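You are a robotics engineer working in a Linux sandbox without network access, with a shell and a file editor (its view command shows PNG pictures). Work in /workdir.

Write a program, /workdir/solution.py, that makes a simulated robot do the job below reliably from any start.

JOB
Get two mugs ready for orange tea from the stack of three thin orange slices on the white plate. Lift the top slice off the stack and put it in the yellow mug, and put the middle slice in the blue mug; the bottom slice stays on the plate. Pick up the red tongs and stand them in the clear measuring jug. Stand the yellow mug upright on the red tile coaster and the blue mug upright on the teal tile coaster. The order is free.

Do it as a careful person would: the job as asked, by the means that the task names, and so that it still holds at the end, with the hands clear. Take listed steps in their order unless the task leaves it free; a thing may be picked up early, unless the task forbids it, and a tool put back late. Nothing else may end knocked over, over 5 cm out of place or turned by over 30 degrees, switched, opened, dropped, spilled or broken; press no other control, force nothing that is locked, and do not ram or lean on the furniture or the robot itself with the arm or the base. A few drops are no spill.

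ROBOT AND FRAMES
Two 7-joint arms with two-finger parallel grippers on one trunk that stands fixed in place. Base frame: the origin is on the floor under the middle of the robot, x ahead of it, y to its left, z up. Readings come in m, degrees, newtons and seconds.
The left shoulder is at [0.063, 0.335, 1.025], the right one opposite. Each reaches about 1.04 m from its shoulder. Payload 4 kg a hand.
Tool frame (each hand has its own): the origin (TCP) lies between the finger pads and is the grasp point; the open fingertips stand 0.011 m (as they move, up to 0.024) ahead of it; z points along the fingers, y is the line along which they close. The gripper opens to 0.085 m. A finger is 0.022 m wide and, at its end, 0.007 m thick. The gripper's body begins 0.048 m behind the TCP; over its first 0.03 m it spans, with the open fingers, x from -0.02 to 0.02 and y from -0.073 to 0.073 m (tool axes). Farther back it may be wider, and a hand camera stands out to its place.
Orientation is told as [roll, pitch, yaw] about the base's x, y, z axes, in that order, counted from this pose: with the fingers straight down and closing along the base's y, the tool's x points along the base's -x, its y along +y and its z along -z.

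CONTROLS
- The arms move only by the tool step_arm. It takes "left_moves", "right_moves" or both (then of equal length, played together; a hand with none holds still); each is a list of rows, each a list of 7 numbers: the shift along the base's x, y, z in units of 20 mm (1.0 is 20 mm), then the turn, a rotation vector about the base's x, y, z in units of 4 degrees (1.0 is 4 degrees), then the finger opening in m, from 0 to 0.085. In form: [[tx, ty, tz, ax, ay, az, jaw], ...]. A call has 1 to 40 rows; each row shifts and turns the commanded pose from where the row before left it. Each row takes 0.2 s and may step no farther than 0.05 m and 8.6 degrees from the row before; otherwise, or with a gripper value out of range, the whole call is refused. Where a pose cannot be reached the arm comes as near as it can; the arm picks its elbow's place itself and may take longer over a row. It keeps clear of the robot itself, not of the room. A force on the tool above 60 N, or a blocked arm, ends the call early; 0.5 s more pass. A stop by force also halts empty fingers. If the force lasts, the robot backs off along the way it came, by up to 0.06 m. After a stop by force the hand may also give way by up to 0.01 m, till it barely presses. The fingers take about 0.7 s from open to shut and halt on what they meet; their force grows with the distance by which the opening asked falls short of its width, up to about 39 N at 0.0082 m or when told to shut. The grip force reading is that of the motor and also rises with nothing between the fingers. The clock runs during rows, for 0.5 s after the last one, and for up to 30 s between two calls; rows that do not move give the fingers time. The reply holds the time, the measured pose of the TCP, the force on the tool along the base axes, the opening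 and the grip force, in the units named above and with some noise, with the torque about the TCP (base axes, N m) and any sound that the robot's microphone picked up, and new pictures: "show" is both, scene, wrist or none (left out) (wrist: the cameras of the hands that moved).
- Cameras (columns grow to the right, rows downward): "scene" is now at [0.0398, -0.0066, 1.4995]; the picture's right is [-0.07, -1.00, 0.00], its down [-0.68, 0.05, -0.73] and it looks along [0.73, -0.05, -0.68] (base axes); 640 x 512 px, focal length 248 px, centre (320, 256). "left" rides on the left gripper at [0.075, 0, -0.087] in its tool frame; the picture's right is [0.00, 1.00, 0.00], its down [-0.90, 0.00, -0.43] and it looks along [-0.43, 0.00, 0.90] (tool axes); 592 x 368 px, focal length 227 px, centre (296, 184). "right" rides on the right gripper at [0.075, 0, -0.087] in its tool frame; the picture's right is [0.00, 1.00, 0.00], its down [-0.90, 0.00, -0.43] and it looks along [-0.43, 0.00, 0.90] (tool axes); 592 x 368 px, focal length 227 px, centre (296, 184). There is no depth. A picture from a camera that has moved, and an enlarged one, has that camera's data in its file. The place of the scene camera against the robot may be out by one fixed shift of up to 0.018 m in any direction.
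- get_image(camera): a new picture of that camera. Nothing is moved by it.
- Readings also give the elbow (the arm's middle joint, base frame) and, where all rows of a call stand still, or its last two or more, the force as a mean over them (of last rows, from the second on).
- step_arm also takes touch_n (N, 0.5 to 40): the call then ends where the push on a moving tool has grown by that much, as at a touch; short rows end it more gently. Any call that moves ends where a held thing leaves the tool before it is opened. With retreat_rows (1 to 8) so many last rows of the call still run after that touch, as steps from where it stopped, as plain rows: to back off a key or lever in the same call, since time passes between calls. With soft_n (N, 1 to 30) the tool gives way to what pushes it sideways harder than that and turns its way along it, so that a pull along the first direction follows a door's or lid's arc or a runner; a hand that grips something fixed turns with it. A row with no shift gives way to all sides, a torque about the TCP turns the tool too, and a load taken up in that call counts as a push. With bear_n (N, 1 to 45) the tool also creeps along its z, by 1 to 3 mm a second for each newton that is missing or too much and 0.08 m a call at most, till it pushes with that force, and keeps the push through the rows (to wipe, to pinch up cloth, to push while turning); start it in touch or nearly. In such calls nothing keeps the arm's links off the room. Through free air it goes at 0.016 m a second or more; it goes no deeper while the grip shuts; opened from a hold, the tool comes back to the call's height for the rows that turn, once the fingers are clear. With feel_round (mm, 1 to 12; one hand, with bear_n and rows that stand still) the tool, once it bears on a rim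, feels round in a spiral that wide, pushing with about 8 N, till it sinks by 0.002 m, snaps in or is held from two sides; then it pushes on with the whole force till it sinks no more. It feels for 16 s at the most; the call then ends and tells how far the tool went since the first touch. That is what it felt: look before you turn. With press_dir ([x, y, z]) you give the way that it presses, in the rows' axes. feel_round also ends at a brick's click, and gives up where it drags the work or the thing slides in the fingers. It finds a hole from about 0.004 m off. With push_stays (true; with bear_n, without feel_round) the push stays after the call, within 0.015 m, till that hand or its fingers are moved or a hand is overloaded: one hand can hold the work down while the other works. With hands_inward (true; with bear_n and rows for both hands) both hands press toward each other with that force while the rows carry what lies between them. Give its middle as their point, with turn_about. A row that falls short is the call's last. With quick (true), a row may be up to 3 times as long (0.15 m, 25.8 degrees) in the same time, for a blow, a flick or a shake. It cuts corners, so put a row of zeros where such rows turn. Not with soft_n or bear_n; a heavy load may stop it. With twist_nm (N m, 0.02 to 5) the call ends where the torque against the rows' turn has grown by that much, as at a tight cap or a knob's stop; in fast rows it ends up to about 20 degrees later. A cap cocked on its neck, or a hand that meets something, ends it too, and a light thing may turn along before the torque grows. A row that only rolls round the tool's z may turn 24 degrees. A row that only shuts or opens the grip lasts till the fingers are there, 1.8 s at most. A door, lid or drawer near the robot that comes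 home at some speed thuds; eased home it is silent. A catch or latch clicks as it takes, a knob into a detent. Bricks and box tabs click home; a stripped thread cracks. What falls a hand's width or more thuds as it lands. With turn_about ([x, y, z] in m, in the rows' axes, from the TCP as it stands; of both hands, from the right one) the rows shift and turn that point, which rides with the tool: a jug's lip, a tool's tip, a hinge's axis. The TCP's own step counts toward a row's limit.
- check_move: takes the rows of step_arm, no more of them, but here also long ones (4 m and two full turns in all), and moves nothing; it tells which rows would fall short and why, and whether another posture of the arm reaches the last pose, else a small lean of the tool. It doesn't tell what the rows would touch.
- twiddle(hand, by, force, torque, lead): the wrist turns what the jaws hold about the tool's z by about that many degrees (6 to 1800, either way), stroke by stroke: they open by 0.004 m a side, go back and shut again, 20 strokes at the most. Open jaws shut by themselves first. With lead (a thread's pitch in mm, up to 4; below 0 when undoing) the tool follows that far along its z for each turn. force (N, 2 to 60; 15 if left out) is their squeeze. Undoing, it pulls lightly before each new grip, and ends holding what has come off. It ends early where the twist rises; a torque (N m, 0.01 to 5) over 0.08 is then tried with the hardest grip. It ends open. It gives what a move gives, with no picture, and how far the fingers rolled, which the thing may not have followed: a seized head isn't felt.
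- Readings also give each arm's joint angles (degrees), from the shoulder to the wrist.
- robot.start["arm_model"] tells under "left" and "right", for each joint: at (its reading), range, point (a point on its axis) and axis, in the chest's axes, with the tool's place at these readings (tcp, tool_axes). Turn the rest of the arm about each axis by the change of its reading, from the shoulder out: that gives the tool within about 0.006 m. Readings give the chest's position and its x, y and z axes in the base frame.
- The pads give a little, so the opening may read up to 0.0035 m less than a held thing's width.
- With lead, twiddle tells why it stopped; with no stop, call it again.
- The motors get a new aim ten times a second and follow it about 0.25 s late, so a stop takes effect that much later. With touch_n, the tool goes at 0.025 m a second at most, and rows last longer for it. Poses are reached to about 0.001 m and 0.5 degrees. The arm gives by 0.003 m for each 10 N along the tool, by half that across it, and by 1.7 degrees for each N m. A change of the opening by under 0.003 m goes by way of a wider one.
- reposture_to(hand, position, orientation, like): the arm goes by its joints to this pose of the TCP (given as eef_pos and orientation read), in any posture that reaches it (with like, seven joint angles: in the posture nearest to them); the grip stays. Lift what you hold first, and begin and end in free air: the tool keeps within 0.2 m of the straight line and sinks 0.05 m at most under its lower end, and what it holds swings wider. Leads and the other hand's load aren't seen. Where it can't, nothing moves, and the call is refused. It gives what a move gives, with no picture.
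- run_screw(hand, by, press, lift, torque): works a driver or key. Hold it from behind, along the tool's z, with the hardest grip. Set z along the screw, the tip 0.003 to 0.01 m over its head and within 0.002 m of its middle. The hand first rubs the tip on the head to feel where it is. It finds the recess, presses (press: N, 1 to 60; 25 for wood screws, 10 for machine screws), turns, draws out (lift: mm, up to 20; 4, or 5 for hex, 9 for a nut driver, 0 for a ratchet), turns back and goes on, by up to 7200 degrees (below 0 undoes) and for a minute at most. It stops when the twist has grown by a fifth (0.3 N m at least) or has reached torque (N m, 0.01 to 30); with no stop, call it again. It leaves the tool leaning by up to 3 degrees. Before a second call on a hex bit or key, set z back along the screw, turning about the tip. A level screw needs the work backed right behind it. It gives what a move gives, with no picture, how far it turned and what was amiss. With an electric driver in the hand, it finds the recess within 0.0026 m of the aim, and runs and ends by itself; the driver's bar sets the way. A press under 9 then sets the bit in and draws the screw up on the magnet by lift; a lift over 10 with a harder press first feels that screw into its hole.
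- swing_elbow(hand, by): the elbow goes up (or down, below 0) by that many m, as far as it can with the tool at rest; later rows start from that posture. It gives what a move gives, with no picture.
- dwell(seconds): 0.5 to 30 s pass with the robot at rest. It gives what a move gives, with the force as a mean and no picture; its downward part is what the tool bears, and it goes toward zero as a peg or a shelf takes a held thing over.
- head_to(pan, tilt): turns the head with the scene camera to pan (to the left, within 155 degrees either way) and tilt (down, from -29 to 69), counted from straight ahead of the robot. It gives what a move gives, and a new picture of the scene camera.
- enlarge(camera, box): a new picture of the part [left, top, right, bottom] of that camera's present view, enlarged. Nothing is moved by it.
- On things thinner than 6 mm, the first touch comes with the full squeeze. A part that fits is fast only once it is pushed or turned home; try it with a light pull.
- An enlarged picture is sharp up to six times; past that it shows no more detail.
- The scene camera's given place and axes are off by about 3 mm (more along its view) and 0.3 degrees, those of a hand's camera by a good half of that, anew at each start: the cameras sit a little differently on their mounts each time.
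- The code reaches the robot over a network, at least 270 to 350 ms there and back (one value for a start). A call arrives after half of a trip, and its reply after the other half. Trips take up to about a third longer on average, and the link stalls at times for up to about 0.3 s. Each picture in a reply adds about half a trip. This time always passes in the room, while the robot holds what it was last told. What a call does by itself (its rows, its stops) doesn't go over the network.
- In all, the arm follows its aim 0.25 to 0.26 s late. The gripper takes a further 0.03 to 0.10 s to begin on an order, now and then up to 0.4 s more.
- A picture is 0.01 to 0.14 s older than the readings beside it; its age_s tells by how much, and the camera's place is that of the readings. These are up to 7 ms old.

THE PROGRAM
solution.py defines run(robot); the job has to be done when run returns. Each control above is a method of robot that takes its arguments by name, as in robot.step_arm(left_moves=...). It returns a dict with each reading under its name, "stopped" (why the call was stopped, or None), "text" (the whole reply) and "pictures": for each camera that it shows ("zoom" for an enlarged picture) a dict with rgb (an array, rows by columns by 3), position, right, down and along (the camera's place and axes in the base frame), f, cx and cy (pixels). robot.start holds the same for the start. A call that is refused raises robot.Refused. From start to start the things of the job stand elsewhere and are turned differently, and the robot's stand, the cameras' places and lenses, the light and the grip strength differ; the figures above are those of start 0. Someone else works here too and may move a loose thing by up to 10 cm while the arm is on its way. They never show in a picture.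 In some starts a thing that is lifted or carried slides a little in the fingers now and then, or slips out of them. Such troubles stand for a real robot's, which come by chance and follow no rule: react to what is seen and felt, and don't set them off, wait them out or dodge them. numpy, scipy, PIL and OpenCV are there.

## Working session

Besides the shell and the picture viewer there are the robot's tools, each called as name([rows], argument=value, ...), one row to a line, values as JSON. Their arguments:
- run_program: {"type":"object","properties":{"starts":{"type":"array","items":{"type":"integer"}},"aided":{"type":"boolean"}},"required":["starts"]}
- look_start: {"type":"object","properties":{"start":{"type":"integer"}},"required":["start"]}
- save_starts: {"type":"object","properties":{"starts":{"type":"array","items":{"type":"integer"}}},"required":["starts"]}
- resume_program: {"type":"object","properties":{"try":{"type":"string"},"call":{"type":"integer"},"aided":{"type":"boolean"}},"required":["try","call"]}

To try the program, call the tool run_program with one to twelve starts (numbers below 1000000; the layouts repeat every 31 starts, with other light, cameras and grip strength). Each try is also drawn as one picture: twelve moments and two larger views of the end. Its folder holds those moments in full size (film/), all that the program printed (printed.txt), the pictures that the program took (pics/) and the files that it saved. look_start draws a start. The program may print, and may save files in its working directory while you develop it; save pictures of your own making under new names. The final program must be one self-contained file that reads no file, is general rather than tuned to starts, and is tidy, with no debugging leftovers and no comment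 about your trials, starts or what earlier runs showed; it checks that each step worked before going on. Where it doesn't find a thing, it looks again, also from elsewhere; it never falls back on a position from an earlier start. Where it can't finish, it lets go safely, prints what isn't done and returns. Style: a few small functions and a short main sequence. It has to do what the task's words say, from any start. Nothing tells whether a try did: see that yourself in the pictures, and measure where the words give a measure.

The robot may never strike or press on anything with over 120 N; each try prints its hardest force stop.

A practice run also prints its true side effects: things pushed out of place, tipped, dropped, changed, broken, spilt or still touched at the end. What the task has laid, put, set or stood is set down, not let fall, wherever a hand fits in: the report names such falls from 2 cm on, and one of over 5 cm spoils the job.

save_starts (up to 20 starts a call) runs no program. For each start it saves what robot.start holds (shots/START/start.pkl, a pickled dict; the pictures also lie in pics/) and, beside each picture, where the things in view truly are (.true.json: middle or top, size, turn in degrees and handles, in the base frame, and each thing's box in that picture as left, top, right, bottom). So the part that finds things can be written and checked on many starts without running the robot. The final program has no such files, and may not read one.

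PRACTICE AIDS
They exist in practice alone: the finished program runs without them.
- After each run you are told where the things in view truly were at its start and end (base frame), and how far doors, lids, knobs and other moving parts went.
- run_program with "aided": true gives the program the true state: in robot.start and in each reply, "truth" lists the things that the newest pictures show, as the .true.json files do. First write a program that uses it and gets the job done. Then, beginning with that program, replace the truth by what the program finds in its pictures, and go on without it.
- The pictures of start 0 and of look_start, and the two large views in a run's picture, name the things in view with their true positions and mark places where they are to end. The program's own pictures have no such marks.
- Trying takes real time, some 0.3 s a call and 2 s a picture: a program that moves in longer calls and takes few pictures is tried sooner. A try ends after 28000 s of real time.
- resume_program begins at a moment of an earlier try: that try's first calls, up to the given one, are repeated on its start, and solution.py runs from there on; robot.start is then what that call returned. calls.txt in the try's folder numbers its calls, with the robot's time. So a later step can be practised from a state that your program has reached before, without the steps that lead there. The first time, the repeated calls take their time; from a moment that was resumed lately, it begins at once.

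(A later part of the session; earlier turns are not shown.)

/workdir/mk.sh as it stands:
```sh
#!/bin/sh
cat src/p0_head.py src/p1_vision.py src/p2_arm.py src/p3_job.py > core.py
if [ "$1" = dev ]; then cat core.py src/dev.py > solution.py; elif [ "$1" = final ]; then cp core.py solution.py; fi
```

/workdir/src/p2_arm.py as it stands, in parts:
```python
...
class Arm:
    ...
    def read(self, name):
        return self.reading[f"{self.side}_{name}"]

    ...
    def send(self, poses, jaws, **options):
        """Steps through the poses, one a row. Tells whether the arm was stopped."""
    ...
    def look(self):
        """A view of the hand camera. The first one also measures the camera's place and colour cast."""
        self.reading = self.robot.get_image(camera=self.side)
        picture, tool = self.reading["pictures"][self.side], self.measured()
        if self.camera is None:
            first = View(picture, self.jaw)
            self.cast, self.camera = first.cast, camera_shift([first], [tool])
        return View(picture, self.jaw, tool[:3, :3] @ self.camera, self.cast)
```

```bash
cd /workdir && cat src/p3_job.py; cat src/dev.py
```

```text
# ---------------------------------------------------------------- what is known of the counter

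MUGS, COASTERS = ("yellow mug", "blue mug"), ("red coaster", "teal coaster")
NAMES = (*MUGS, *COASTERS, "stack", "stray slice", "plate", "jug", "tongs", "tongs stood", "tray")
# The match that confirms a thing where it is expected, and the one that shows that it has been moved.
ENOUGH = {"mug": (0.35, 0.5), "coaster": (0.3, 0.5), "stack": (0.4, 0.5), "slice": (0.42, 0.5), "plate": (0.35, 0.5),
          "jug": (0.28, 0.5), "tongs": (0.65, 0.75), "stood": (0.45, 1), "tray": (0.3, 1)}
# Where each hand looks from (x, y to its own side, z, tilt); the later rounds are made when something is missing.
ROUNDS = (((0.35, 0.24, 1.25, 27), (0.64, 0.22, 1.22, 38)), ((0.42, 0.46, 1.25, 25), (0.46, 0.02, 1.25, 30)))


class Cell:
    """The two arms and the things as they were last seen."""

    def __init__(self, robot):
        self.arms = [Arm(robot, side) for side in ("left", "right")]
        self.things, self.filled = {}, set()
        for arm in self.arms:
            arm.move(pose(spot(arm.aim), aimed(bearing(spot(arm.aim) - arm.shoulder), 0)), arm.rest, step=0.04)

    def places(self, *names):
        return [self.things[name].at for name in names if name in self.things]

    def boxes(self, *without, **added):
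        return boxes_of({name: thing for name, thing in self.things.items() if name not in without} | added)

    def stack_top(self):
        return PLATE_FLOOR + SLICE_THICK * (3 - len(self.filled) - ("stray slice" in self.things))

    def find(self, name, views, near):
        """The best match for the thing of this name: near a place, or anywhere."""
        colour, _, kind = name.rpartition(" ")
        if kind == "mug":
            on_tile = near is not None and any(apart(near, tile) < 0.05 for tile in self.places(*COASTERS))
            return find_mug(views, colour, near, foot=TILE_HEIGHT * on_tile)
        if kind == "coaster":
            return find_coaster(views, colour, self.places(*MUGS), near)
        if kind == "stack":
            unmoved = Thing(near) if near is None else find_slice(views, self.stack_top(), (), near, 0.012)
            elsewhere = find_slice(views, self.stack_top(), self.places(*MUGS, "stray slice"), near)
            return unmoved if unmoved.match > ENOUGH[kind][1] else elsewhere
        if kind == "slice":
            return find_slice(views, 0.011, self.places(*MUGS, "stack"), near)
        if kind == "jug":
            return find_jug(views, self.places(*MUGS, *COASTERS, "stack", "plate"), near)
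        if kind == "stood":
            return find_stood_tongs(views, self.things["jug"]) if "jug" in self.things and "tongs" not in self.things else Thing(near)
        return {"plate": find_plate, "tongs": find_tongs, "tray": find_tray}[kind](views, near)

    def survey(self):
        """Finds all things afresh from above, and from further places if one is missing."""
        views = []
        for stations in ROUNDS:
            for arm in self.arms:
                for x, y, z, tilt in stations:
                    arm.travel(pose((x, y * arm.sign, z), aimed(0, tilt)), self.boxes())
                    views.append(arm.look())
                arm.travel(arm.rest, self.boxes())
            for name in NAMES:
                confirming, sure = ENOUGH[name.split()[-1]]
                known = self.things.pop(name, None)
                found = self.find(name, views, known and known.at)
                if known and found.match < sure < 1:
                    found = max(found, self.find(name, views, None), key=lambda thing: thing.match)
                if found.match > confirming:
                    self.things[name] = found
            if len(self.things.keys() - {"stray slice"}) == len(NAMES) - 2:
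                return

    def glance(self, views, skip=()):
        """Corrects what these views show of the things. Tells which were seen."""
        seen = set()
        for name in [name for name in NAMES[:-2] if name in self.things and name not in skip]:
            known = self.things[name]
            found = self.find(name, views, known.at)
            if found.match > ENOUGH[name.split()[-1]][bool(apart(found.at, known.at) > 0.02)]:
                self.things[name] = found
                seen.add(name)
        return seen


# ---------------------------------------------------------------- the errands

@dataclass
class Grasps:
    """Ways to take a thing: the hand's pose, the thing's frame, the opening beforehand and a cost, for each."""
    poses: np.ndarray
    frames: np.ndarray
    jaws: np.ndarray
    costs: np.ndarray


def fingertip_depth(rotation, jaw):
    """How far the lowest corner of the fingers lies under the TCP."""
    return abs(rotation[..., 2, 0]) * 0.011 + abs(rotation[..., 2, 1]) * (jaw / 2 + 0.007) - rotation[..., 2, 2] * finger_reach(jaw)


class Errand:
    """Bringing one thing, the load, to another, the goal. A subclass tells how it is taken and how it is put."""
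    lift, entry = 0.03, 0.022  # how high the load is lifted at first, and from how high it is lowered at last

    def __init__(self, cell, load, goal, words):
        self.cell, self.load, self.goal, self.words = cell, load, goal, words
        self.tries, self.chance = 0, np.random.default_rng(0)

    def ready(self):
        return self.load in self.cell.things and self.goal in self.cell.things

    def standoff(self, poses):
        return backed(poses, 0.075)

    def retreat(self, poses):
        return self.standoff(poses)

    def put_costs(self, arm, start, held):
        """The hand's poses at the goal for each way of holding the load, and their costs when coming from start."""
        targets, costs = self.targets()
        boxes = self.cell.boxes(*self.ignored_at_goal())
        places = targets @ np.linalg.inv(held)[..., None, :, :]
        costs = costs + cost_of(margins(carried(raised(targets, self.entry), self.body), self.body[:, 3], boxes))
        for poses, share in ((places, 1), (raised(places, self.entry), 0.5), (self.retreat(places), 0.5)):
            costs = costs + share * arm.cost(poses, hand_body(self.parting), boxes)
        start = start[..., None, :, :]
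        wrist_midway = arm.limits(blend(start, places, 0.5))[0][..., -1:]
        return places, costs + cost_of(wrist_midway) + np.linalg.norm(turn_between(start, places), axis=-1) / 200

    def plan(self, arm, keep=None):
        """The cost, pose, opening and hold of this arm's best grasp. It keeps to the turn of a given pose if it can."""
        grasps, boxes = self.grasps(), self.boxes_at_load()
        hands = np.array([hand_body(jaw) for jaw in grasps.jaws])[:, None]
        poses = np.stack([grasps.poses, raised(grasps.poses, self.lift), self.standoff(grasps.poses)], 1)
        poses[:, 0] = self.opened(grasps.poses, grasps.jaws)
        costs = grasps.costs + arm.cost(poses, hands, boxes) @ (1, 0.5, 0.5)
        if keep is None:
            costs += 0.3 * (self.tries - 1) * self.chance.random(len(costs))
        else:
            costs += np.linalg.norm(turn_between(keep, grasps.poses), axis=-1).clip(max=10) / 10
        few = np.argsort(costs)[:50]
        held = np.linalg.inv(grasps.poses[few]) @ grasps.frames[few]
        costs = costs[few] + self.put_costs(arm, grasps.poses[few], held)[1].min(1)
        best = np.argmin(costs)
        return costs[best], grasps.poses[few[best]], grasps.jaws[few[best]], held[best]

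    def opened(self, poses, jaw):
        return poses

    def approach(self):
        """Brings the better arm before the load, till a look from there confirms the grasp."""
        arm, plan = min(((arm, self.plan(arm)) for arm in self.cell.arms), key=lambda choice: choice[1][0])
        self.arm = arm
        for _ in range(4):
            cost, grasp, arm.jaw, self.held = plan
            if cost >= BARRED / 2:
                raise Trouble(f"there is no way to take the {self.load} to the {self.goal}")
            arm.travel(self.standoff(grasp), self.cell.boxes())
            if self.load not in self.cell.glance([arm.look()]):
                raise Trouble(f"the {self.load} is not where it was")
            plan = self.plan(arm, keep=grasp)
            if plan[0] < BARRED / 2 and apart(spot(plan[1]), spot(grasp)) < 0.01 and np.linalg.norm(turn_between(grasp, plan[1])) < 5:
                _, grasp, _, self.held = plan
                return grasp
        raise Trouble(f"the {self.load} does not stay in one place")

    def best_place(self):
        places, costs = self.put_costs(self.arm, self.arm.aim, self.held)
        if costs.min() >= BARRED / 2:
            raise Trouble(f"there is no way to the {self.goal}")
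        return places[np.argmin(costs)]

    def sights(self):
        """Views of the goal while the load is carried."""
        return [self.arm.look().without((self.arm.measured(), self.arm.load))]

    def deliver(self):
        """Carries the load over the goal, with a look at it on the way. Tells the hand's pose for putting it."""
        arm = self.arm
        for _ in range(4):
            place, before = self.best_place(), self.cell.things[self.goal]
            way = arm.track(arm.route(raised(place, self.entry), self.cell.boxes(self.load)), 0.022)
            far = np.flatnonzero(apart(spot(way), spot(place)) > self.sight)
            if len(far):
                arm.move(*way[:far[-1] + 1], step=0.023)
            self.cell.glance(self.sights(), skip=[self.load])
            if apart(self.cell.things[self.goal].at, before.at) < 0.02:
                place = self.best_place()
                arm.travel(raised(place, self.entry), self.cell.boxes(self.load))
                return place
        raise Trouble(f"the {self.goal} does not stay in one place")

    def carry_out(self):
        self.tries += 1
        self.arm = None
        try:
            self.grasp = self.approach()
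            self.take(self.grasp)
            self.arm.load = np.c_[carried(self.held, self.body), self.body[:, 3]]
            self.arm.move(raised(self.arm.aim, self.lift), step=0.008)
            if not self.arm.holds():
                raise Trouble(f"the {self.load} is not in the hand")
            self.put(self.deliver())
        except Trouble as trouble:
            print(f"Trouble: {trouble}.")
            self.give_up()
        self.arm.travel(self.arm.rest, self.cell.boxes())

    def set_down(self, place):
        """Lowers the load till it rests, lets go and backs off."""
        if not self.arm.feel(raised(place, -0.015), 4):
            raise Trouble(f"the {self.load} finds nothing to rest on")
        self.let_go()

    def let_go(self):
        arm = self.arm
        arm.grip(self.parting)
        arm.load = arm.load[:0]
        arm.move(self.retreat(arm.aim), step=0.01)

    def give_up(self):
        """Takes what is still in the hand back to where it came from, and frees the hand."""
        arm = self.arm
        if arm.holds():
            arm.travel(raised(self.grasp, self.lift), self.cell.boxes(self.load))
            arm.feel(raised(self.grasp, -0.01), 3)
        if spot(arm.aim)[2] < spot(arm.rest)[2] - 0.05:
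            self.let_go()
        arm.jaw, arm.load = OPEN, arm.load[:0]


class SliceErrand(Errand):
    """The slice on top of the stack, or one that has strayed from it, into a mug."""
    body, parting, sight, lift, entry = SLICE_BODY, 0.072, 0.09, 0.025, 0.02

    def done(self):
        return self.goal in self.cell.filled

    def ready(self):
        self.load = "stray slice" if "stray slice" in self.cell.things else "stack"
        return super().ready() and self.cell.filled >= set(MUGS[:MUGS.index(self.goal)])

    def standoff(self, poses):
        return raised(poses, 0.07)

    def pinch(self, face, rotation, jaw=2 * SLICE_RADIUS, depth=0.0056):
        """The hand's pose with its fingertips this far under a slice's face."""
        corner = rotation[..., 2] * finger_reach(jaw) - rotation[..., 0] * 0.008 * (rotation[..., 2, 0, None] > 0.05)
        return pose(face - corner * (1, 1, 0) + np.multiply.outer(fingertip_depth(rotation, jaw) - depth, UP), rotation)

    def grasps(self):
        azimuth, tilt = cases(range(-180, 180, 15), (0, 10, 20, 30))
        face = self.cell.things[self.load].at
        return Grasps(self.pinch(face, aimed(azimuth, tilt)), pose(face, turned(UP, azimuth)), np.full(len(tilt), self.parting), tilt / 40)

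    def boxes_at_load(self):
        on_plate = any(apart(self.cell.things[self.load].at, plate) < PLATE_RADIUS + 0.02 for plate in self.cell.places("plate"))
        return self.cell.boxes(self.load, *["plate"] * on_plate)

    def ignored_at_goal(self):
        return [self.load]

    def targets(self):
        azimuth, lean = cases(range(-180, 180, 15), (0, 8, 16, 24))
        height = MUG_HEIGHT + SLICE_THICK + 0.005 + SLICE_RADIUS * np.sin(np.radians(lean))
        return pose(self.cell.things[self.goal].at + np.multiply.outer(height, UP), turned(UP, azimuth) @ turned(-LEFT, lean)), lean / 60

    def feel_top(self, rotation):
        """The height of the slice's face over the counter, felt with shut fingers."""
        arm, foot = self.arm, np.append(self.cell.things[self.load].at[:2], COUNTER)
        arm.grip(0.0)
        arm.move(self.pinch(foot, rotation, 0.0, -self.cell.things[self.load].at[2] + COUNTER - 0.02))
        arm.feel(self.pinch(foot, rotation, 0.0, 0.002), 2.5, step=0.002)
        top = spot(arm.measured())[2] - fingertip_depth(rotation, 0.0) - COUNTER + 0.0005
        arm.move(raised(arm.aim, 0.04))
        return top

    def take(self, grasp):
        arm, rotation = self.arm, grasp[:3, :3]
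        top = self.feel_top(rotation)
        if self.load == "stack" and abs(top - self.cell.stack_top()) > SLICE_THICK / 2:
            raise Trouble("the stack is not as high as it should be")
        arm.grip(self.parting)
        face = find_slice([arm.look()], top, (), self.cell.things[self.load].at, 0.015)
        if face.match < ENOUGH["slice"][0]:
            raise Trouble("the slice is not where it was")
        self.grasp = self.pinch(face.at, rotation)
        arm.move(raised(self.grasp, 0.012))
        if arm.feel(self.grasp, 3) and spot(arm.aim)[2] > spot(self.grasp)[2] + 0.003:
            raise Trouble("a finger came down on the slice")
        arm.feel(self.grasp, 3)
        arm.grip(0.052)

    def put(self, place):
        arm, mug = self.arm, self.cell.things[self.goal]
        arm.move(place, step=0.008)
        rim = Search(mug.at, 0.008, 0.001).circle(self.sights()[0], mug.at[2] - COUNTER + MUG_HEIGHT, 0.0362, 0.0402, 0.12)
        self.rim = rim.max()
        if rim.max() < 0.12 or not arm.holds():
            arm.move(raised(place, self.entry))
            raise Trouble(f"the {self.goal} is not under the slice")
        self.let_go()
        self.inside = slice_in_mug(arm.look(), mug)
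        if self.inside is not None and self.inside < 0.4:
            raise Trouble(f"the slice is not in the {self.goal}")
        self.cell.filled.add(self.goal)
        self.cell.things.pop("stray slice", None)


class MugErrand(Errand):
    """A mug, held by its wall, onto a coaster."""
    body, parting, sight = MUG_BODY, OPEN, 0.14

    def done(self):
        places = self.cell.places(self.load, self.goal)
        return len(places) == 2 and apart(*places) < 0.016

    def grasps(self):
        azimuth, tilt = cases(range(-180, 180, 12), (25, 35, 45, 54, 62))
        mug, lean = self.cell.things[self.load], np.radians(tilt)
        under_rim = (0.039 - MUG_RADIUS * np.sin(lean)) / np.cos(lean)
        poses = pose(mug.at + np.multiply.outer(MUG_HEIGHT - under_rim, UP), aimed(azimuth, tilt))
        frames = np.broadcast_to(pose(mug.at, turned(UP, mug.turn)), poses.shape)
        return Grasps(poses, frames, np.full(len(tilt), OPEN), abs(tilt - 40) / 60)

    def boxes_at_load(self):
        return self.cell.boxes(self.load, handle=self.cell.things[self.load])

    def ignored_at_goal(self):
        return [self.load, self.goal]

    def targets(self):
        return pose(self.cell.things[self.goal].at + TILE_HEIGHT * UP, turned(UP, np.arange(0, 360, 12.0))), 0

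    def take(self, grasp):
        arm = self.arm
        arm.move(self.standoff(grasp))
        touched = arm.feel(backed(grasp, 0.04), 4, 0.005) or arm.feel(grasp, 4, 0.005)
        if touched and np.linalg.norm(spot(arm.aim) - spot(grasp)) > 0.008:
            raise Trouble(f"a finger met the {self.load}")
        if abs(arm.grip(0.0) - 2 * MUG_RADIUS) > 0.005:
            raise Trouble(f"the {self.load} is not between the fingers")

    def put(self, place):
        self.set_down(place)
        self.cell.things[self.load].at = spot(self.arm.aim @ pose(0.075 * UP, np.eye(3)) @ self.held)


class TongsErrand(Errand):
    """The tongs, pinched shut near one end, on their other end into the jug."""
    body, parting, sight, lift, entry = TONGS_BODY, OPEN, 0.12, 0.04, 0.165

    def done(self):
        return "tongs stood" in self.cell.things

    def standoff(self, poses):
        return raised(backed(poses, 0.07), 0.02)

    def retreat(self, poses):
        return backed(poses, 0.13)

    def opened(self, poses, jaw):
        """Grasp poses raised by as much as the open fingers reach lower than the shut ones."""
        return raised(poses, (fingertip_depth(poses[..., :3, :3], jaw) - fingertip_depth(poses[..., :3, :3], 0.014)).clip(0))

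    def grasps(self):
        tongs = self.cell.things[self.load]
        along, pitch, roll, flip = cases((-0.09, -0.06, 0.025, 0.055), range(-5, 56, 10), (-24, -12, 0, 12, 24), (0, 180))
        tips_down = along < 0
        azimuth = tongs.turn + 180 * ~tips_down
        rotation = turned(heading(azimuth), roll) @ aimed(azimuth, pitch) @ turned(UP, flip)
        height = fingertip_depth(rotation, 0.014) + 0.004
        pinched, lower_end = (tongs.at + TONGS_AXIS * UP + s[:, None] * heading(tongs.turn)
                              for s in (along, np.where(tips_down, TONGS_TIP, TONGS_HINGE)))
        poses = pose(pinched + rotation[..., 2] * ((height - TONGS_AXIS) / rotation[..., 2, 2])[:, None], rotation)
        frames = pose(lower_end, turned(heading(azimuth), roll) @ turned(UP, azimuth))
        costs = abs(roll) / 30 + abs(pitch - 25) / 60 + 1.0 * ~tips_down
        return Grasps(poses, frames, 2 * tongs_half_gap(along) + 0.033, costs)

    def boxes_at_load(self):
        return self.cell.boxes(self.load, spine=self.cell.things[self.load])

    def ignored_at_goal(self):
        return [self.load]

    def targets(self):
        azimuth, lean = cases(range(0, 360, 15), (-17, 17))
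        jug = self.cell.things[self.goal]
        feet = jug.at + JUG_FLOOR * UP - 0.01 * np.sign(lean)[:, None] * heading(azimuth)
        toward_spout = ramp(-np.sign(lean) * (heading(azimuth) @ heading(jug.turn)), 0.6, 0.9)
        return pose(feet, turned(UP, azimuth) @ turned(LEFT, 90 + lean)), toward_spout

    def take(self, grasp):
        arm, start = self.arm, self.opened(grasp, self.arm.jaw)
        arm.move(raised(start, 0.035))
        if arm.feel(start, 4, 0.005) and spot(arm.aim)[2] > spot(start)[2] + 0.008:
            raise Trouble("a finger came down on the tongs")
        jaws = np.linspace(arm.jaw, 0.014, 6)[1:]
        arm.send(shifted(self.opened(np.stack([grasp] * 5), jaws), spot(arm.aim) - spot(start)), jaws)
        if not 0.005 < arm.grip(0.0) < 0.03:
            raise Trouble("the tongs are not between the fingers")

    def put(self, place):
        arm = self.arm
        touched = arm.feel(raised(place, -0.02), 3, 0.005)
        if not touched or spot(arm.aim)[2] > spot(place)[2] + 0.035:
            arm.move(raised(place, self.entry))
            raise Trouble("the tongs do not come down on the jug's floor")
        arm.send(np.stack([arm.aim] * 8), np.linspace(0.018, 0.06, 8))
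        self.cell.things["tongs stood"] = self.cell.things[self.goal]
        del self.cell.things[self.load]
        self.let_go()


def next_errand(errands):
    """The first errand that can be done; one that keeps failing is put off, and in the end left."""
    left = [errand for errand in errands if not errand.done() and errand.ready() and errand.tries < 6]
    return min(left, key=lambda errand: errand.tries // 3, default=None)


def run(robot):
    cell = Cell(robot)
    cell.survey()
    slices = [SliceErrand(cell, "stack", mug, f"a slice in the {mug}") for mug in MUGS]
    mugs = [MugErrand(cell, mug, coaster, f"the {mug} on the {coaster}") for mug, coaster in zip(MUGS, COASTERS)]
    mugs.sort(key=lambda errand: -sum(place[0] for place in cell.places(errand.goal)))
    errands = [*slices, *mugs, TongsErrand(cell, "tongs", "jug", "the tongs in the jug")]
    while errand := next_errand(errands):
        errand.carry_out()
        cell.survey()
    print("Not done:", ", ".join(errand.words for errand in errands if not errand.done()) or "nothing")


# ================================================================ development wrapper (not part of the final program)
import time as _time, traceback as _tb, json as _json
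_LOG = []
def _log(*a):
    _LOG.append(" ".join(str(x) for x in a)); open("log.txt", "a").write(_LOG[-1] + "\n")
def _r(v, k=1000): return "[" + " ".join("%.0f" % (k * x) if k == 1 else "%.1f" % (k * x) for x in np.ravel(v)) + "]"
class _Proxy:
    def __init__(s, robot):
        s.r = robot; s.start = robot.start; s.Refused = robot.Refused; s.aided = "truth" in robot.start; s.known = []; s.n = 0; s.cell = None; s.truth(robot.start)
    def truth(s, o, side=None):
        for t in o.get("truth", []):
            if not any(n in t["name"] for n in ("mug", "slice", "coaster", "jug", "tongs", "plate")): continue
            same = [k for k in s.known if k["name"] == t["name"]]
            d = [np.linalg.norm(np.subtract(k["centre"], t["centre"])) + abs(k.get("tilt", 0) - t.get("tilt", 0)) / 1000 for k in same]
            if not d or min(d) > 0.0019:
                extra = ""
                if side:
                    M = pose(o[side + "_eef_pos"], Rotation.from_euler("xyz", o[side + "_orientation"], degrees=True).as_matrix() @ np.diag([-1., 1, -1]))
                    c = (np.linalg.inv(M) @ np.append(t["centre"], 1))[:3]
                    extra = "tool " + _r(c) if np.linalg.norm(c) < .2 else "dist %.2f" % np.linalg.norm(c)
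                _log("      T", t["name"], t["centre"], "yaw", t.get("yaw"), "tilt", t.get("tilt"), t.get("foot_top_z"), extra)
                cap = {"orange slice": 3, "mug": 2, "tile coaster": 2}.get(t["name"], 1)
                now = [u["centre"] for u in o["truth"] if u["name"] == t["name"]]
                if len(same) >= cap:
                    gone = [k for k in same if not any(np.linalg.norm(np.subtract(k["centre"], c)) < .0019 for c in now)] or same
                    s.known.remove(min(gone, key=lambda k: np.linalg.norm(np.subtract(k["centre"], t["centre"]))))
                s.known.append(t)
    def step_arm(s, **kw):
        side = "left" if "left_moves" in kw else "right"; rows = np.array(kw[side + "_moves"]); s.n += 1
        arm = [a for a in _ARMS if a.side == side][0]
        if s.aided and TRUTH_EVERY and spot(arm.aim)[2] + rows[:, 2].sum() * .02 < 1.21 + .2 * len(arm.load): kw["show"] = "scene"
        o = s.r.step_arm(**kw)
        goal = spot(arm.aim) + rows[:, :3].sum(0) * .02
        notes = [l for l in o["text"].split("\n") if "out of reach" in l or "sound" in l or "heard" in l]
        _log(s.n, "t%.0f" % o["clock"], side[0], len(rows), "touch" if "touch_n" in kw else "", np.round(goal, 3), "err", _r(o[side + "_eef_pos"] - goal), "jaw %.3f w %.4f g %.0f" % (rows[-1, -1], o[side + "_width"], o[side + "_gripper_force"]), "F", _r(o[side + "_force"], 1), "J", _r(o[side + "_joint angles"], 1), (o["stopped"] or "")[:110], *notes)
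        s.truth(o, side); return o
    def __getattr__(s, name):
        def call(**kw):
            s.n += 1; o = getattr(s.r, name)(**kw); _log(s.n, name, kw); s.truth(o); return o
        return call
_ARMS = []; TRUTH_EVERY = True
def _wrap(cls, name, after=None, before=None):
    f = getattr(cls, name)
    def g(self, *a, **k):
        if before: before(self, *a, **k)
        t = _time.process_time(); o = f(self, *a, **k)
        if after: after(self, o, _time.process_time() - t, *a, **k)
        return o
    setattr(cls, name, g)
def _desc(p):
    z = p[:3, 2]; return "%s az%.0f t%.0f xaz%.0f" % (np.round(spot(p), 3), bearing(z), np.degrees(np.arccos(np.clip(-z[2], -1, 1))), bearing(p[:3, 0]))
_wrap(Arm, "__init__", lambda s, o, t, *a: _ARMS.append(s))
_wrap(Cell, "find", lambda s, o, t, name, views, near: _log("    F", name, None if o.at is None else np.round(o.at, 4), "%.0f m%.2f" % (o.turn, o.match), "" if near is None or o.at is None else "d" + _r(o.at - near), "%.1fs" % t) if o.match > .15 or len(views) > 2 else None)
_wrap(Errand, "plan", lambda s, o, t, arm, keep=None: _log("  PLAN", arm.side, "%.2f" % o[0], _desc(o[1]), "%.1fs" % t))
_wrap(Errand, "best_place", lambda s, o, t: _log("  PLACE", _desc(o)))
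_wrap(Errand, "carry_out", lambda s, o, t: _log("END", {k: v for k, v in vars(s).items() if k in ("rim", "inside", "note")}), lambda s: _log("ERRAND", s.words))
_wrap(Cell, "survey", None, lambda s: _log("SURVEY"))
_wrap(Trouble, "__init__", None, lambda s, *a: _log("TROUBLE", *a))
_wrap(SliceErrand, "feel_top", lambda s, o, t, r: _log("  TOP %.4f" % o))
_run = run
def run(robot):
    open("log.txt", "w")
    try: _run(_Proxy(robot))
    except BaseException as e:
        if not isinstance(e, Exception): raise
        _log(_tb.format_exc()); print(_tb.format_exc()[-600:])
```

```bash
cd /workdir && python3 - <<'E'
import re
p='src/p2_arm.py'; s=open(p).read()
s=s.replace('''        self.reading = self.robot.get_image(camera=self.side)
''','''        self.send(self.aim[None], [self.jaw], show="wrist")
''')
open(p,'w').write(s)
p='src/dev.py'; s=open(p).read()
s=s.replace('''if s.aided and TRUTH_EVERY and spot''','''if s.aided and TRUTH_EVERY and "show" not in kw and spot''')
open(p,'w').write(s)
E
./mk.sh dev && python3 -c "import solution"
```

```text
(no output)
```

run_program(starts=[0,2,9,4], aided=true)

```text
start 0: the program ran to its end; ended at 1665 s after 532 calls; force stops 0; side effects: none; picture: runs/007_start0/film.png
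truly, at the start (base frame, m): orange slice middle [0.56, -0.431, 0.9], turned 90.0 degrees; mug middle [0.49, -0.004, 0.92], turned -19.0 degrees; orange slice middle [0.56, -0.431, 0.892], turned 90.0 degrees; mug middle [0.498, -0.174, 0.92], turned -103.0 degrees; tongs middle [0.776, 0.157, 0.89], turned 16.0 degrees; measuring jug middle [0.505, 0.231, 0.947], turned 120.0 degrees; tile coaster middle [0.848, -0.088, 0.879], turned 41.0 degrees; tile coaster middle [0.648, -0.089, 0.879], turned 79.0 degrees
truly, at the end (base frame, m): orange slice middle [0.566, -0.39, 0.895], turned 87.0 degrees; mug middle [0.864, -0.096, 0.928], turned -27.0 degrees; orange slice middle [0.56, -0.431, 0.892], turned 90.0 degrees; mug middle [0.642, -0.108, 0.928], turned -107.0 degrees; tongs middle [0.773, 0.159, 0.89], turned 16.0 degrees; measuring jug middle [0.505, 0.231, 0.947], turned 120.0 degrees; tile coaster middle [0.848, -0.088, 0.879], turned 41.0 degrees; tile coaster middle [0.648, -0.089, 0.879], turned 79.0 degrees; hand gel bottle middle [0.585, 0.56, 0.975], turned -18.0 degrees; repellent bottle middle [0.58, 0.635, 0.953], turned 16.0 degrees; candle jar lid middle [0.675, 0.62, 0.97], turned 90.0 degrees; tea tin lid middle [0.652, 0.54, 0.948], turned 90.0 degrees
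truly, parts that move: cutlery top drawer slides from 0 (shut) to 425 (open) mm: 0 at the start, 0 to 0 on the way, 0 at the end; plate drawer slides from 0 (shut) to 425 (open) mm: 0 at the start, 0 to 0 on the way, 0 at the end; linen top drawer slides from 0 (shut) to 425 (open) mm: 0 at the start, 0 to 0 on the way, 0 at the end
Trouble: the right arm was stopped or fell short.
Trouble: the stack is not where it was.
Trouble: the stack is not where it was.
Trouble: there is no way to take the yellow mug to the red coaster.
Trouble: there is no way to take the yellow mug to the red coaster.
Trouble: the tongs do not come down on the jug's floor.
Trouble: the tongs do not come down on the jug's floor.
Trouble: the tongs do not come down on the jug's floor.
Trouble: the stray slice is not where it was.
Trouble: the stray slice is not where it was.
Trouble: the stray slice is not where it was.
Trouble: there is no way to take the yellow mug to the red coaster.
Trouble: there is no way to take the yellow mug to the red coaster.
Trouble: there is no way to take the yellow mug to the red coaster.
Trouble: the tongs do not come down on the jug's floor.
Trouble: the left arm was stopped or fell short.
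Trouble: the tongs do not come down on the jug's floor.
Not done: a slice in the yellow mug, a slice in the blue mug, the yellow mug on the red coaster, the tongs in the jug

start 2: the program ran to its end; ended at 717 s after 231 calls; force stops 0; side effects: none; picture: runs/007_start2/film.png
truly, at the start (base frame, m): orange slice middle [0.497, -0.31, 0.9], turned 90.0 degrees; mug middle [0.435, 0.081, 0.92], turned 92.0 degrees; orange slice middle [0.497, -0.31, 0.892], turned 90.0 degrees; mug middle [0.571, 0.007, 0.92], turned 52.0 degrees; tongs middle [0.701, 0.36, 0.89], turned -151.0 degrees; measuring jug middle [0.453, 0.368, 0.947], turned -84.0 degrees; tile coaster middle [0.721, 0.108, 0.879], turned -26.0 degrees; tile coaster middle [0.708, -0.116, 0.879], turned -19.0 degrees; fruit plate middle [0.514, -0.28, 0.884], turned 90.0 degrees; orange slice middle [0.497, -0.31, 0.884], turned 90.0 degrees
truly, at the end (base frame, m): orange slice middle [0.72, 0.109, 0.893], turned 83.0 degrees; mug middle [0.722, 0.127, 0.928], turned 84.0 degrees; orange slice middle [0.496, -0.31, 0.892], turned 90.0 degrees; mug middle [0.719, -0.102, 0.928], turned 47.0 degrees; tongs middle [0.519, 0.316, 1.007], turned -76.0 degrees; measuring jug middle [0.495, 0.327, 0.947], turned -85.0 degrees; tile coaster middle [0.721, 0.108, 0.879], turned -26.0 degrees; tile coaster middle [0.708, -0.116, 0.879], turned -19.0 degrees; hand gel bottle middle [0.585, 0.61, 0.975], turned -18.0 degrees; repellent bottle middle [0.58, 0.685, 0.953], turned 16.0 degrees; tea tin lid middle [0.652, 0.59, 0.948], turned 90.0 degrees; candle jar lid middle [0.675, 0.67, 0.97], turned 90.0 degrees
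truly, parts that move: plate drawer slides from 0 (shut) to 425 (open) mm: 0 at the start, 0 to 0 on the way, 0 at the end; cutlery top drawer slides from 0 (shut) to 425 (open) mm: 0 at the start, 0 to 0 on the way, 0 at the end
Trouble: the slice is not where it was.
Trouble: the slice is not in the yellow mug.
Trouble: the stack is not where it was.
Trouble: the tongs do not come down on the jug's floor.
Trouble: the stack is not as high as it should be.
Trouble: the stack is not where it was.
Trouble: the stack is not where it was.
Not done: a slice in the yellow mug, a slice in the blue mug

start 9: the program ran to its end; ended at 1506 s after 508 calls; force stops 0; side effects: none; picture: runs/007_start9/film.png
truly, at the start (base frame, m): orange slice middle [0.56, -0.264, 0.9], turned 90.0 degrees; mug middle [0.506, 0.269, 0.92], turned 176.0 degrees; orange slice middle [0.56, -0.264, 0.892], turned 90.0 degrees; mug middle [0.502, 0.018, 0.92], turned -17.0 degrees; tongs middle [0.735, 0.322, 0.89], turned 5.0 degrees; measuring jug middle [0.474, 0.435, 0.947], turned 90.0 degrees; tile coaster middle [0.857, -0.066, 0.879], turned -50.0 degrees; tile coaster middle [0.798, 0.098, 0.879], turned 37.0 degrees; fruit plate middle [0.577, -0.234, 0.884], turned 90.0 degrees; orange slice middle [0.56, -0.264, 0.884], turned 90.0 degrees
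truly, at the end (base frame, m): mug middle [0.837, -0.067, 0.928], turned 180.0 degrees; orange slice middle [0.794, 0.096, 0.893], turned 56.0 degrees; mug middle [0.812, 0.093, 0.928], turned -12.0 degrees; tongs middle [0.495, 0.457, 1.012], turned -91.0 degrees; measuring jug middle [0.475, 0.435, 0.947], turned 90.0 degrees; tile coaster middle [0.857, -0.066, 0.879], turned -50.0 degrees; tile coaster middle [0.798, 0.098, 0.879], turned 37.0 degrees; hand gel bottle middle [0.585, 0.61, 0.975], turned -18.0 degrees; repellent bottle middle [0.58, 0.685, 0.953], turned 16.0 degrees; tea tin lid middle [0.652, 0.59, 0.948], turned 90.0 degrees; candle jar lid middle [0.675, 0.67, 0.97], turned 90.0 degrees
truly, parts that move: plate drawer slides from 0 (shut) to 425 (open) mm: 0 at the start, 0 to 0 on the way, 0 at the end; linen top drawer slides from 0 (shut) to 425 (open) mm: 0 at the start, 0 to 0 on the way, 0 at the end
Trouble: the right arm was stopped or fell short.
Trouble: the right arm was stopped or fell short.
Trouble: the right arm was stopped or fell short.
Trouble: there is no way to take the yellow mug to the red coaster.
Trouble: there is no way to take the yellow mug to the red coaster.
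Trouble: there is no way to take the tongs to the jug.
Trouble: there is no way to take the tongs to the jug.
Trouble: the right arm was stopped or fell short.
Trouble: there is no way to take the tongs to the jug.
Trouble: there is no way to take the yellow mug to the red coaster.
Trouble: there is no way to take the yellow mug to the red coaster.
Trouble: there is no way to take the tongs to the jug.
Trouble: there is no way to take the tongs to the jug.
Not done: the yellow mug on the red coaster, the tongs in the jug

start 4: the program ran to its end; ended at 946 s after 285 calls; force stops 0; side effects: none; picture: runs/007_start4/film.png
truly, at the start (base frame, m): orange slice middle [0.698, -0.46, 0.9], turned 90.0 degrees; mug middle [0.597, -0.015, 0.92], turned 71.0 degrees; orange slice middle [0.698, -0.46, 0.892], turned 90.0 degrees; mug middle [0.624, -0.163, 0.92], turned 170.0 degrees; tongs middle [0.983, 0.226, 0.89], turned -146.0 degrees; measuring jug middle [0.515, 0.227, 0.947], turned -108.0 degrees; tile coaster middle [0.932, -0.098, 0.879], turned 156.0 degrees; tile coaster middle [0.978, -0.225, 0.879], turned -97.0 degrees
truly, at the end (base frame, m): mug middle [0.942, -0.086, 0.928], turned 54.0 degrees; mug middle [0.96, -0.222, 0.928], turned 169.0 degrees; tongs middle [0.557, 0.231, 1.008], turned -44.0 degrees; measuring jug middle [0.516, 0.225, 0.947], turned -106.0 degrees; tile coaster middle [0.932, -0.098, 0.879], turned 156.0 degrees; tile coaster middle [0.978, -0.225, 0.879], turned -97.0 degrees; fruit plate middle [0.715, -0.43, 0.884], turned 90.0 degrees; orange slice middle [0.698, -0.46, 0.884], turned 90.0 degrees; repellent bottle middle [0.58, 0.535, 0.953], turned 16.0 degrees; hand gel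 bottle middle [0.585, 0.46, 0.975], turned -18.0 degrees; candle jar lid middle [0.675, 0.52, 0.97], turned 90.0 degrees
truly, parts that move: plate drawer slides from 0 (shut) to 425 (open) mm: 0 at the start, 0 to 0 on the way, 0 at the end; cutlery top drawer slides from 0 (shut) to 425 (open) mm: 0 at the start, 0 to 0 on the way, 0 at the end
Trouble: the tongs are not between the fingers.
Trouble: there is no way to take the yellow mug to the red coaster.
Trouble: there is no way to take the yellow mug to the red coaster.
Trouble: there is no way to take the yellow mug to the red coaster.
Trouble: there is no way to take the yellow mug to the red coaster.
Trouble: the right arm was stopped or fell short.
 "solution.py", line 1114, in g
    t = _time.process_time(); o = f(self, *a, **k)
                                  ~^^^^^^^^^^^^^^^
  File "solution.py", line 841, in carry_out
    self.give_up()
    ~~~~~~~~~~~~^^
  File "solution.py", line 863, in give_up
    self.let_go()
    ~~~~~~~~~~~^^
  File "solution.py", line 854, in let_go
    arm.move(self.retreat(arm.aim), step=0.01)
    ~~~~~~~~^^^^^^^^^^^^^^^^^^^^^^^^^^^^^^^^^^
  File "solution.py", line 590, in move
    raise Trouble(f"the {self.side} arm was stopped or fell short")
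<run_path>.Trouble: the right arm was stopped or fell short
```

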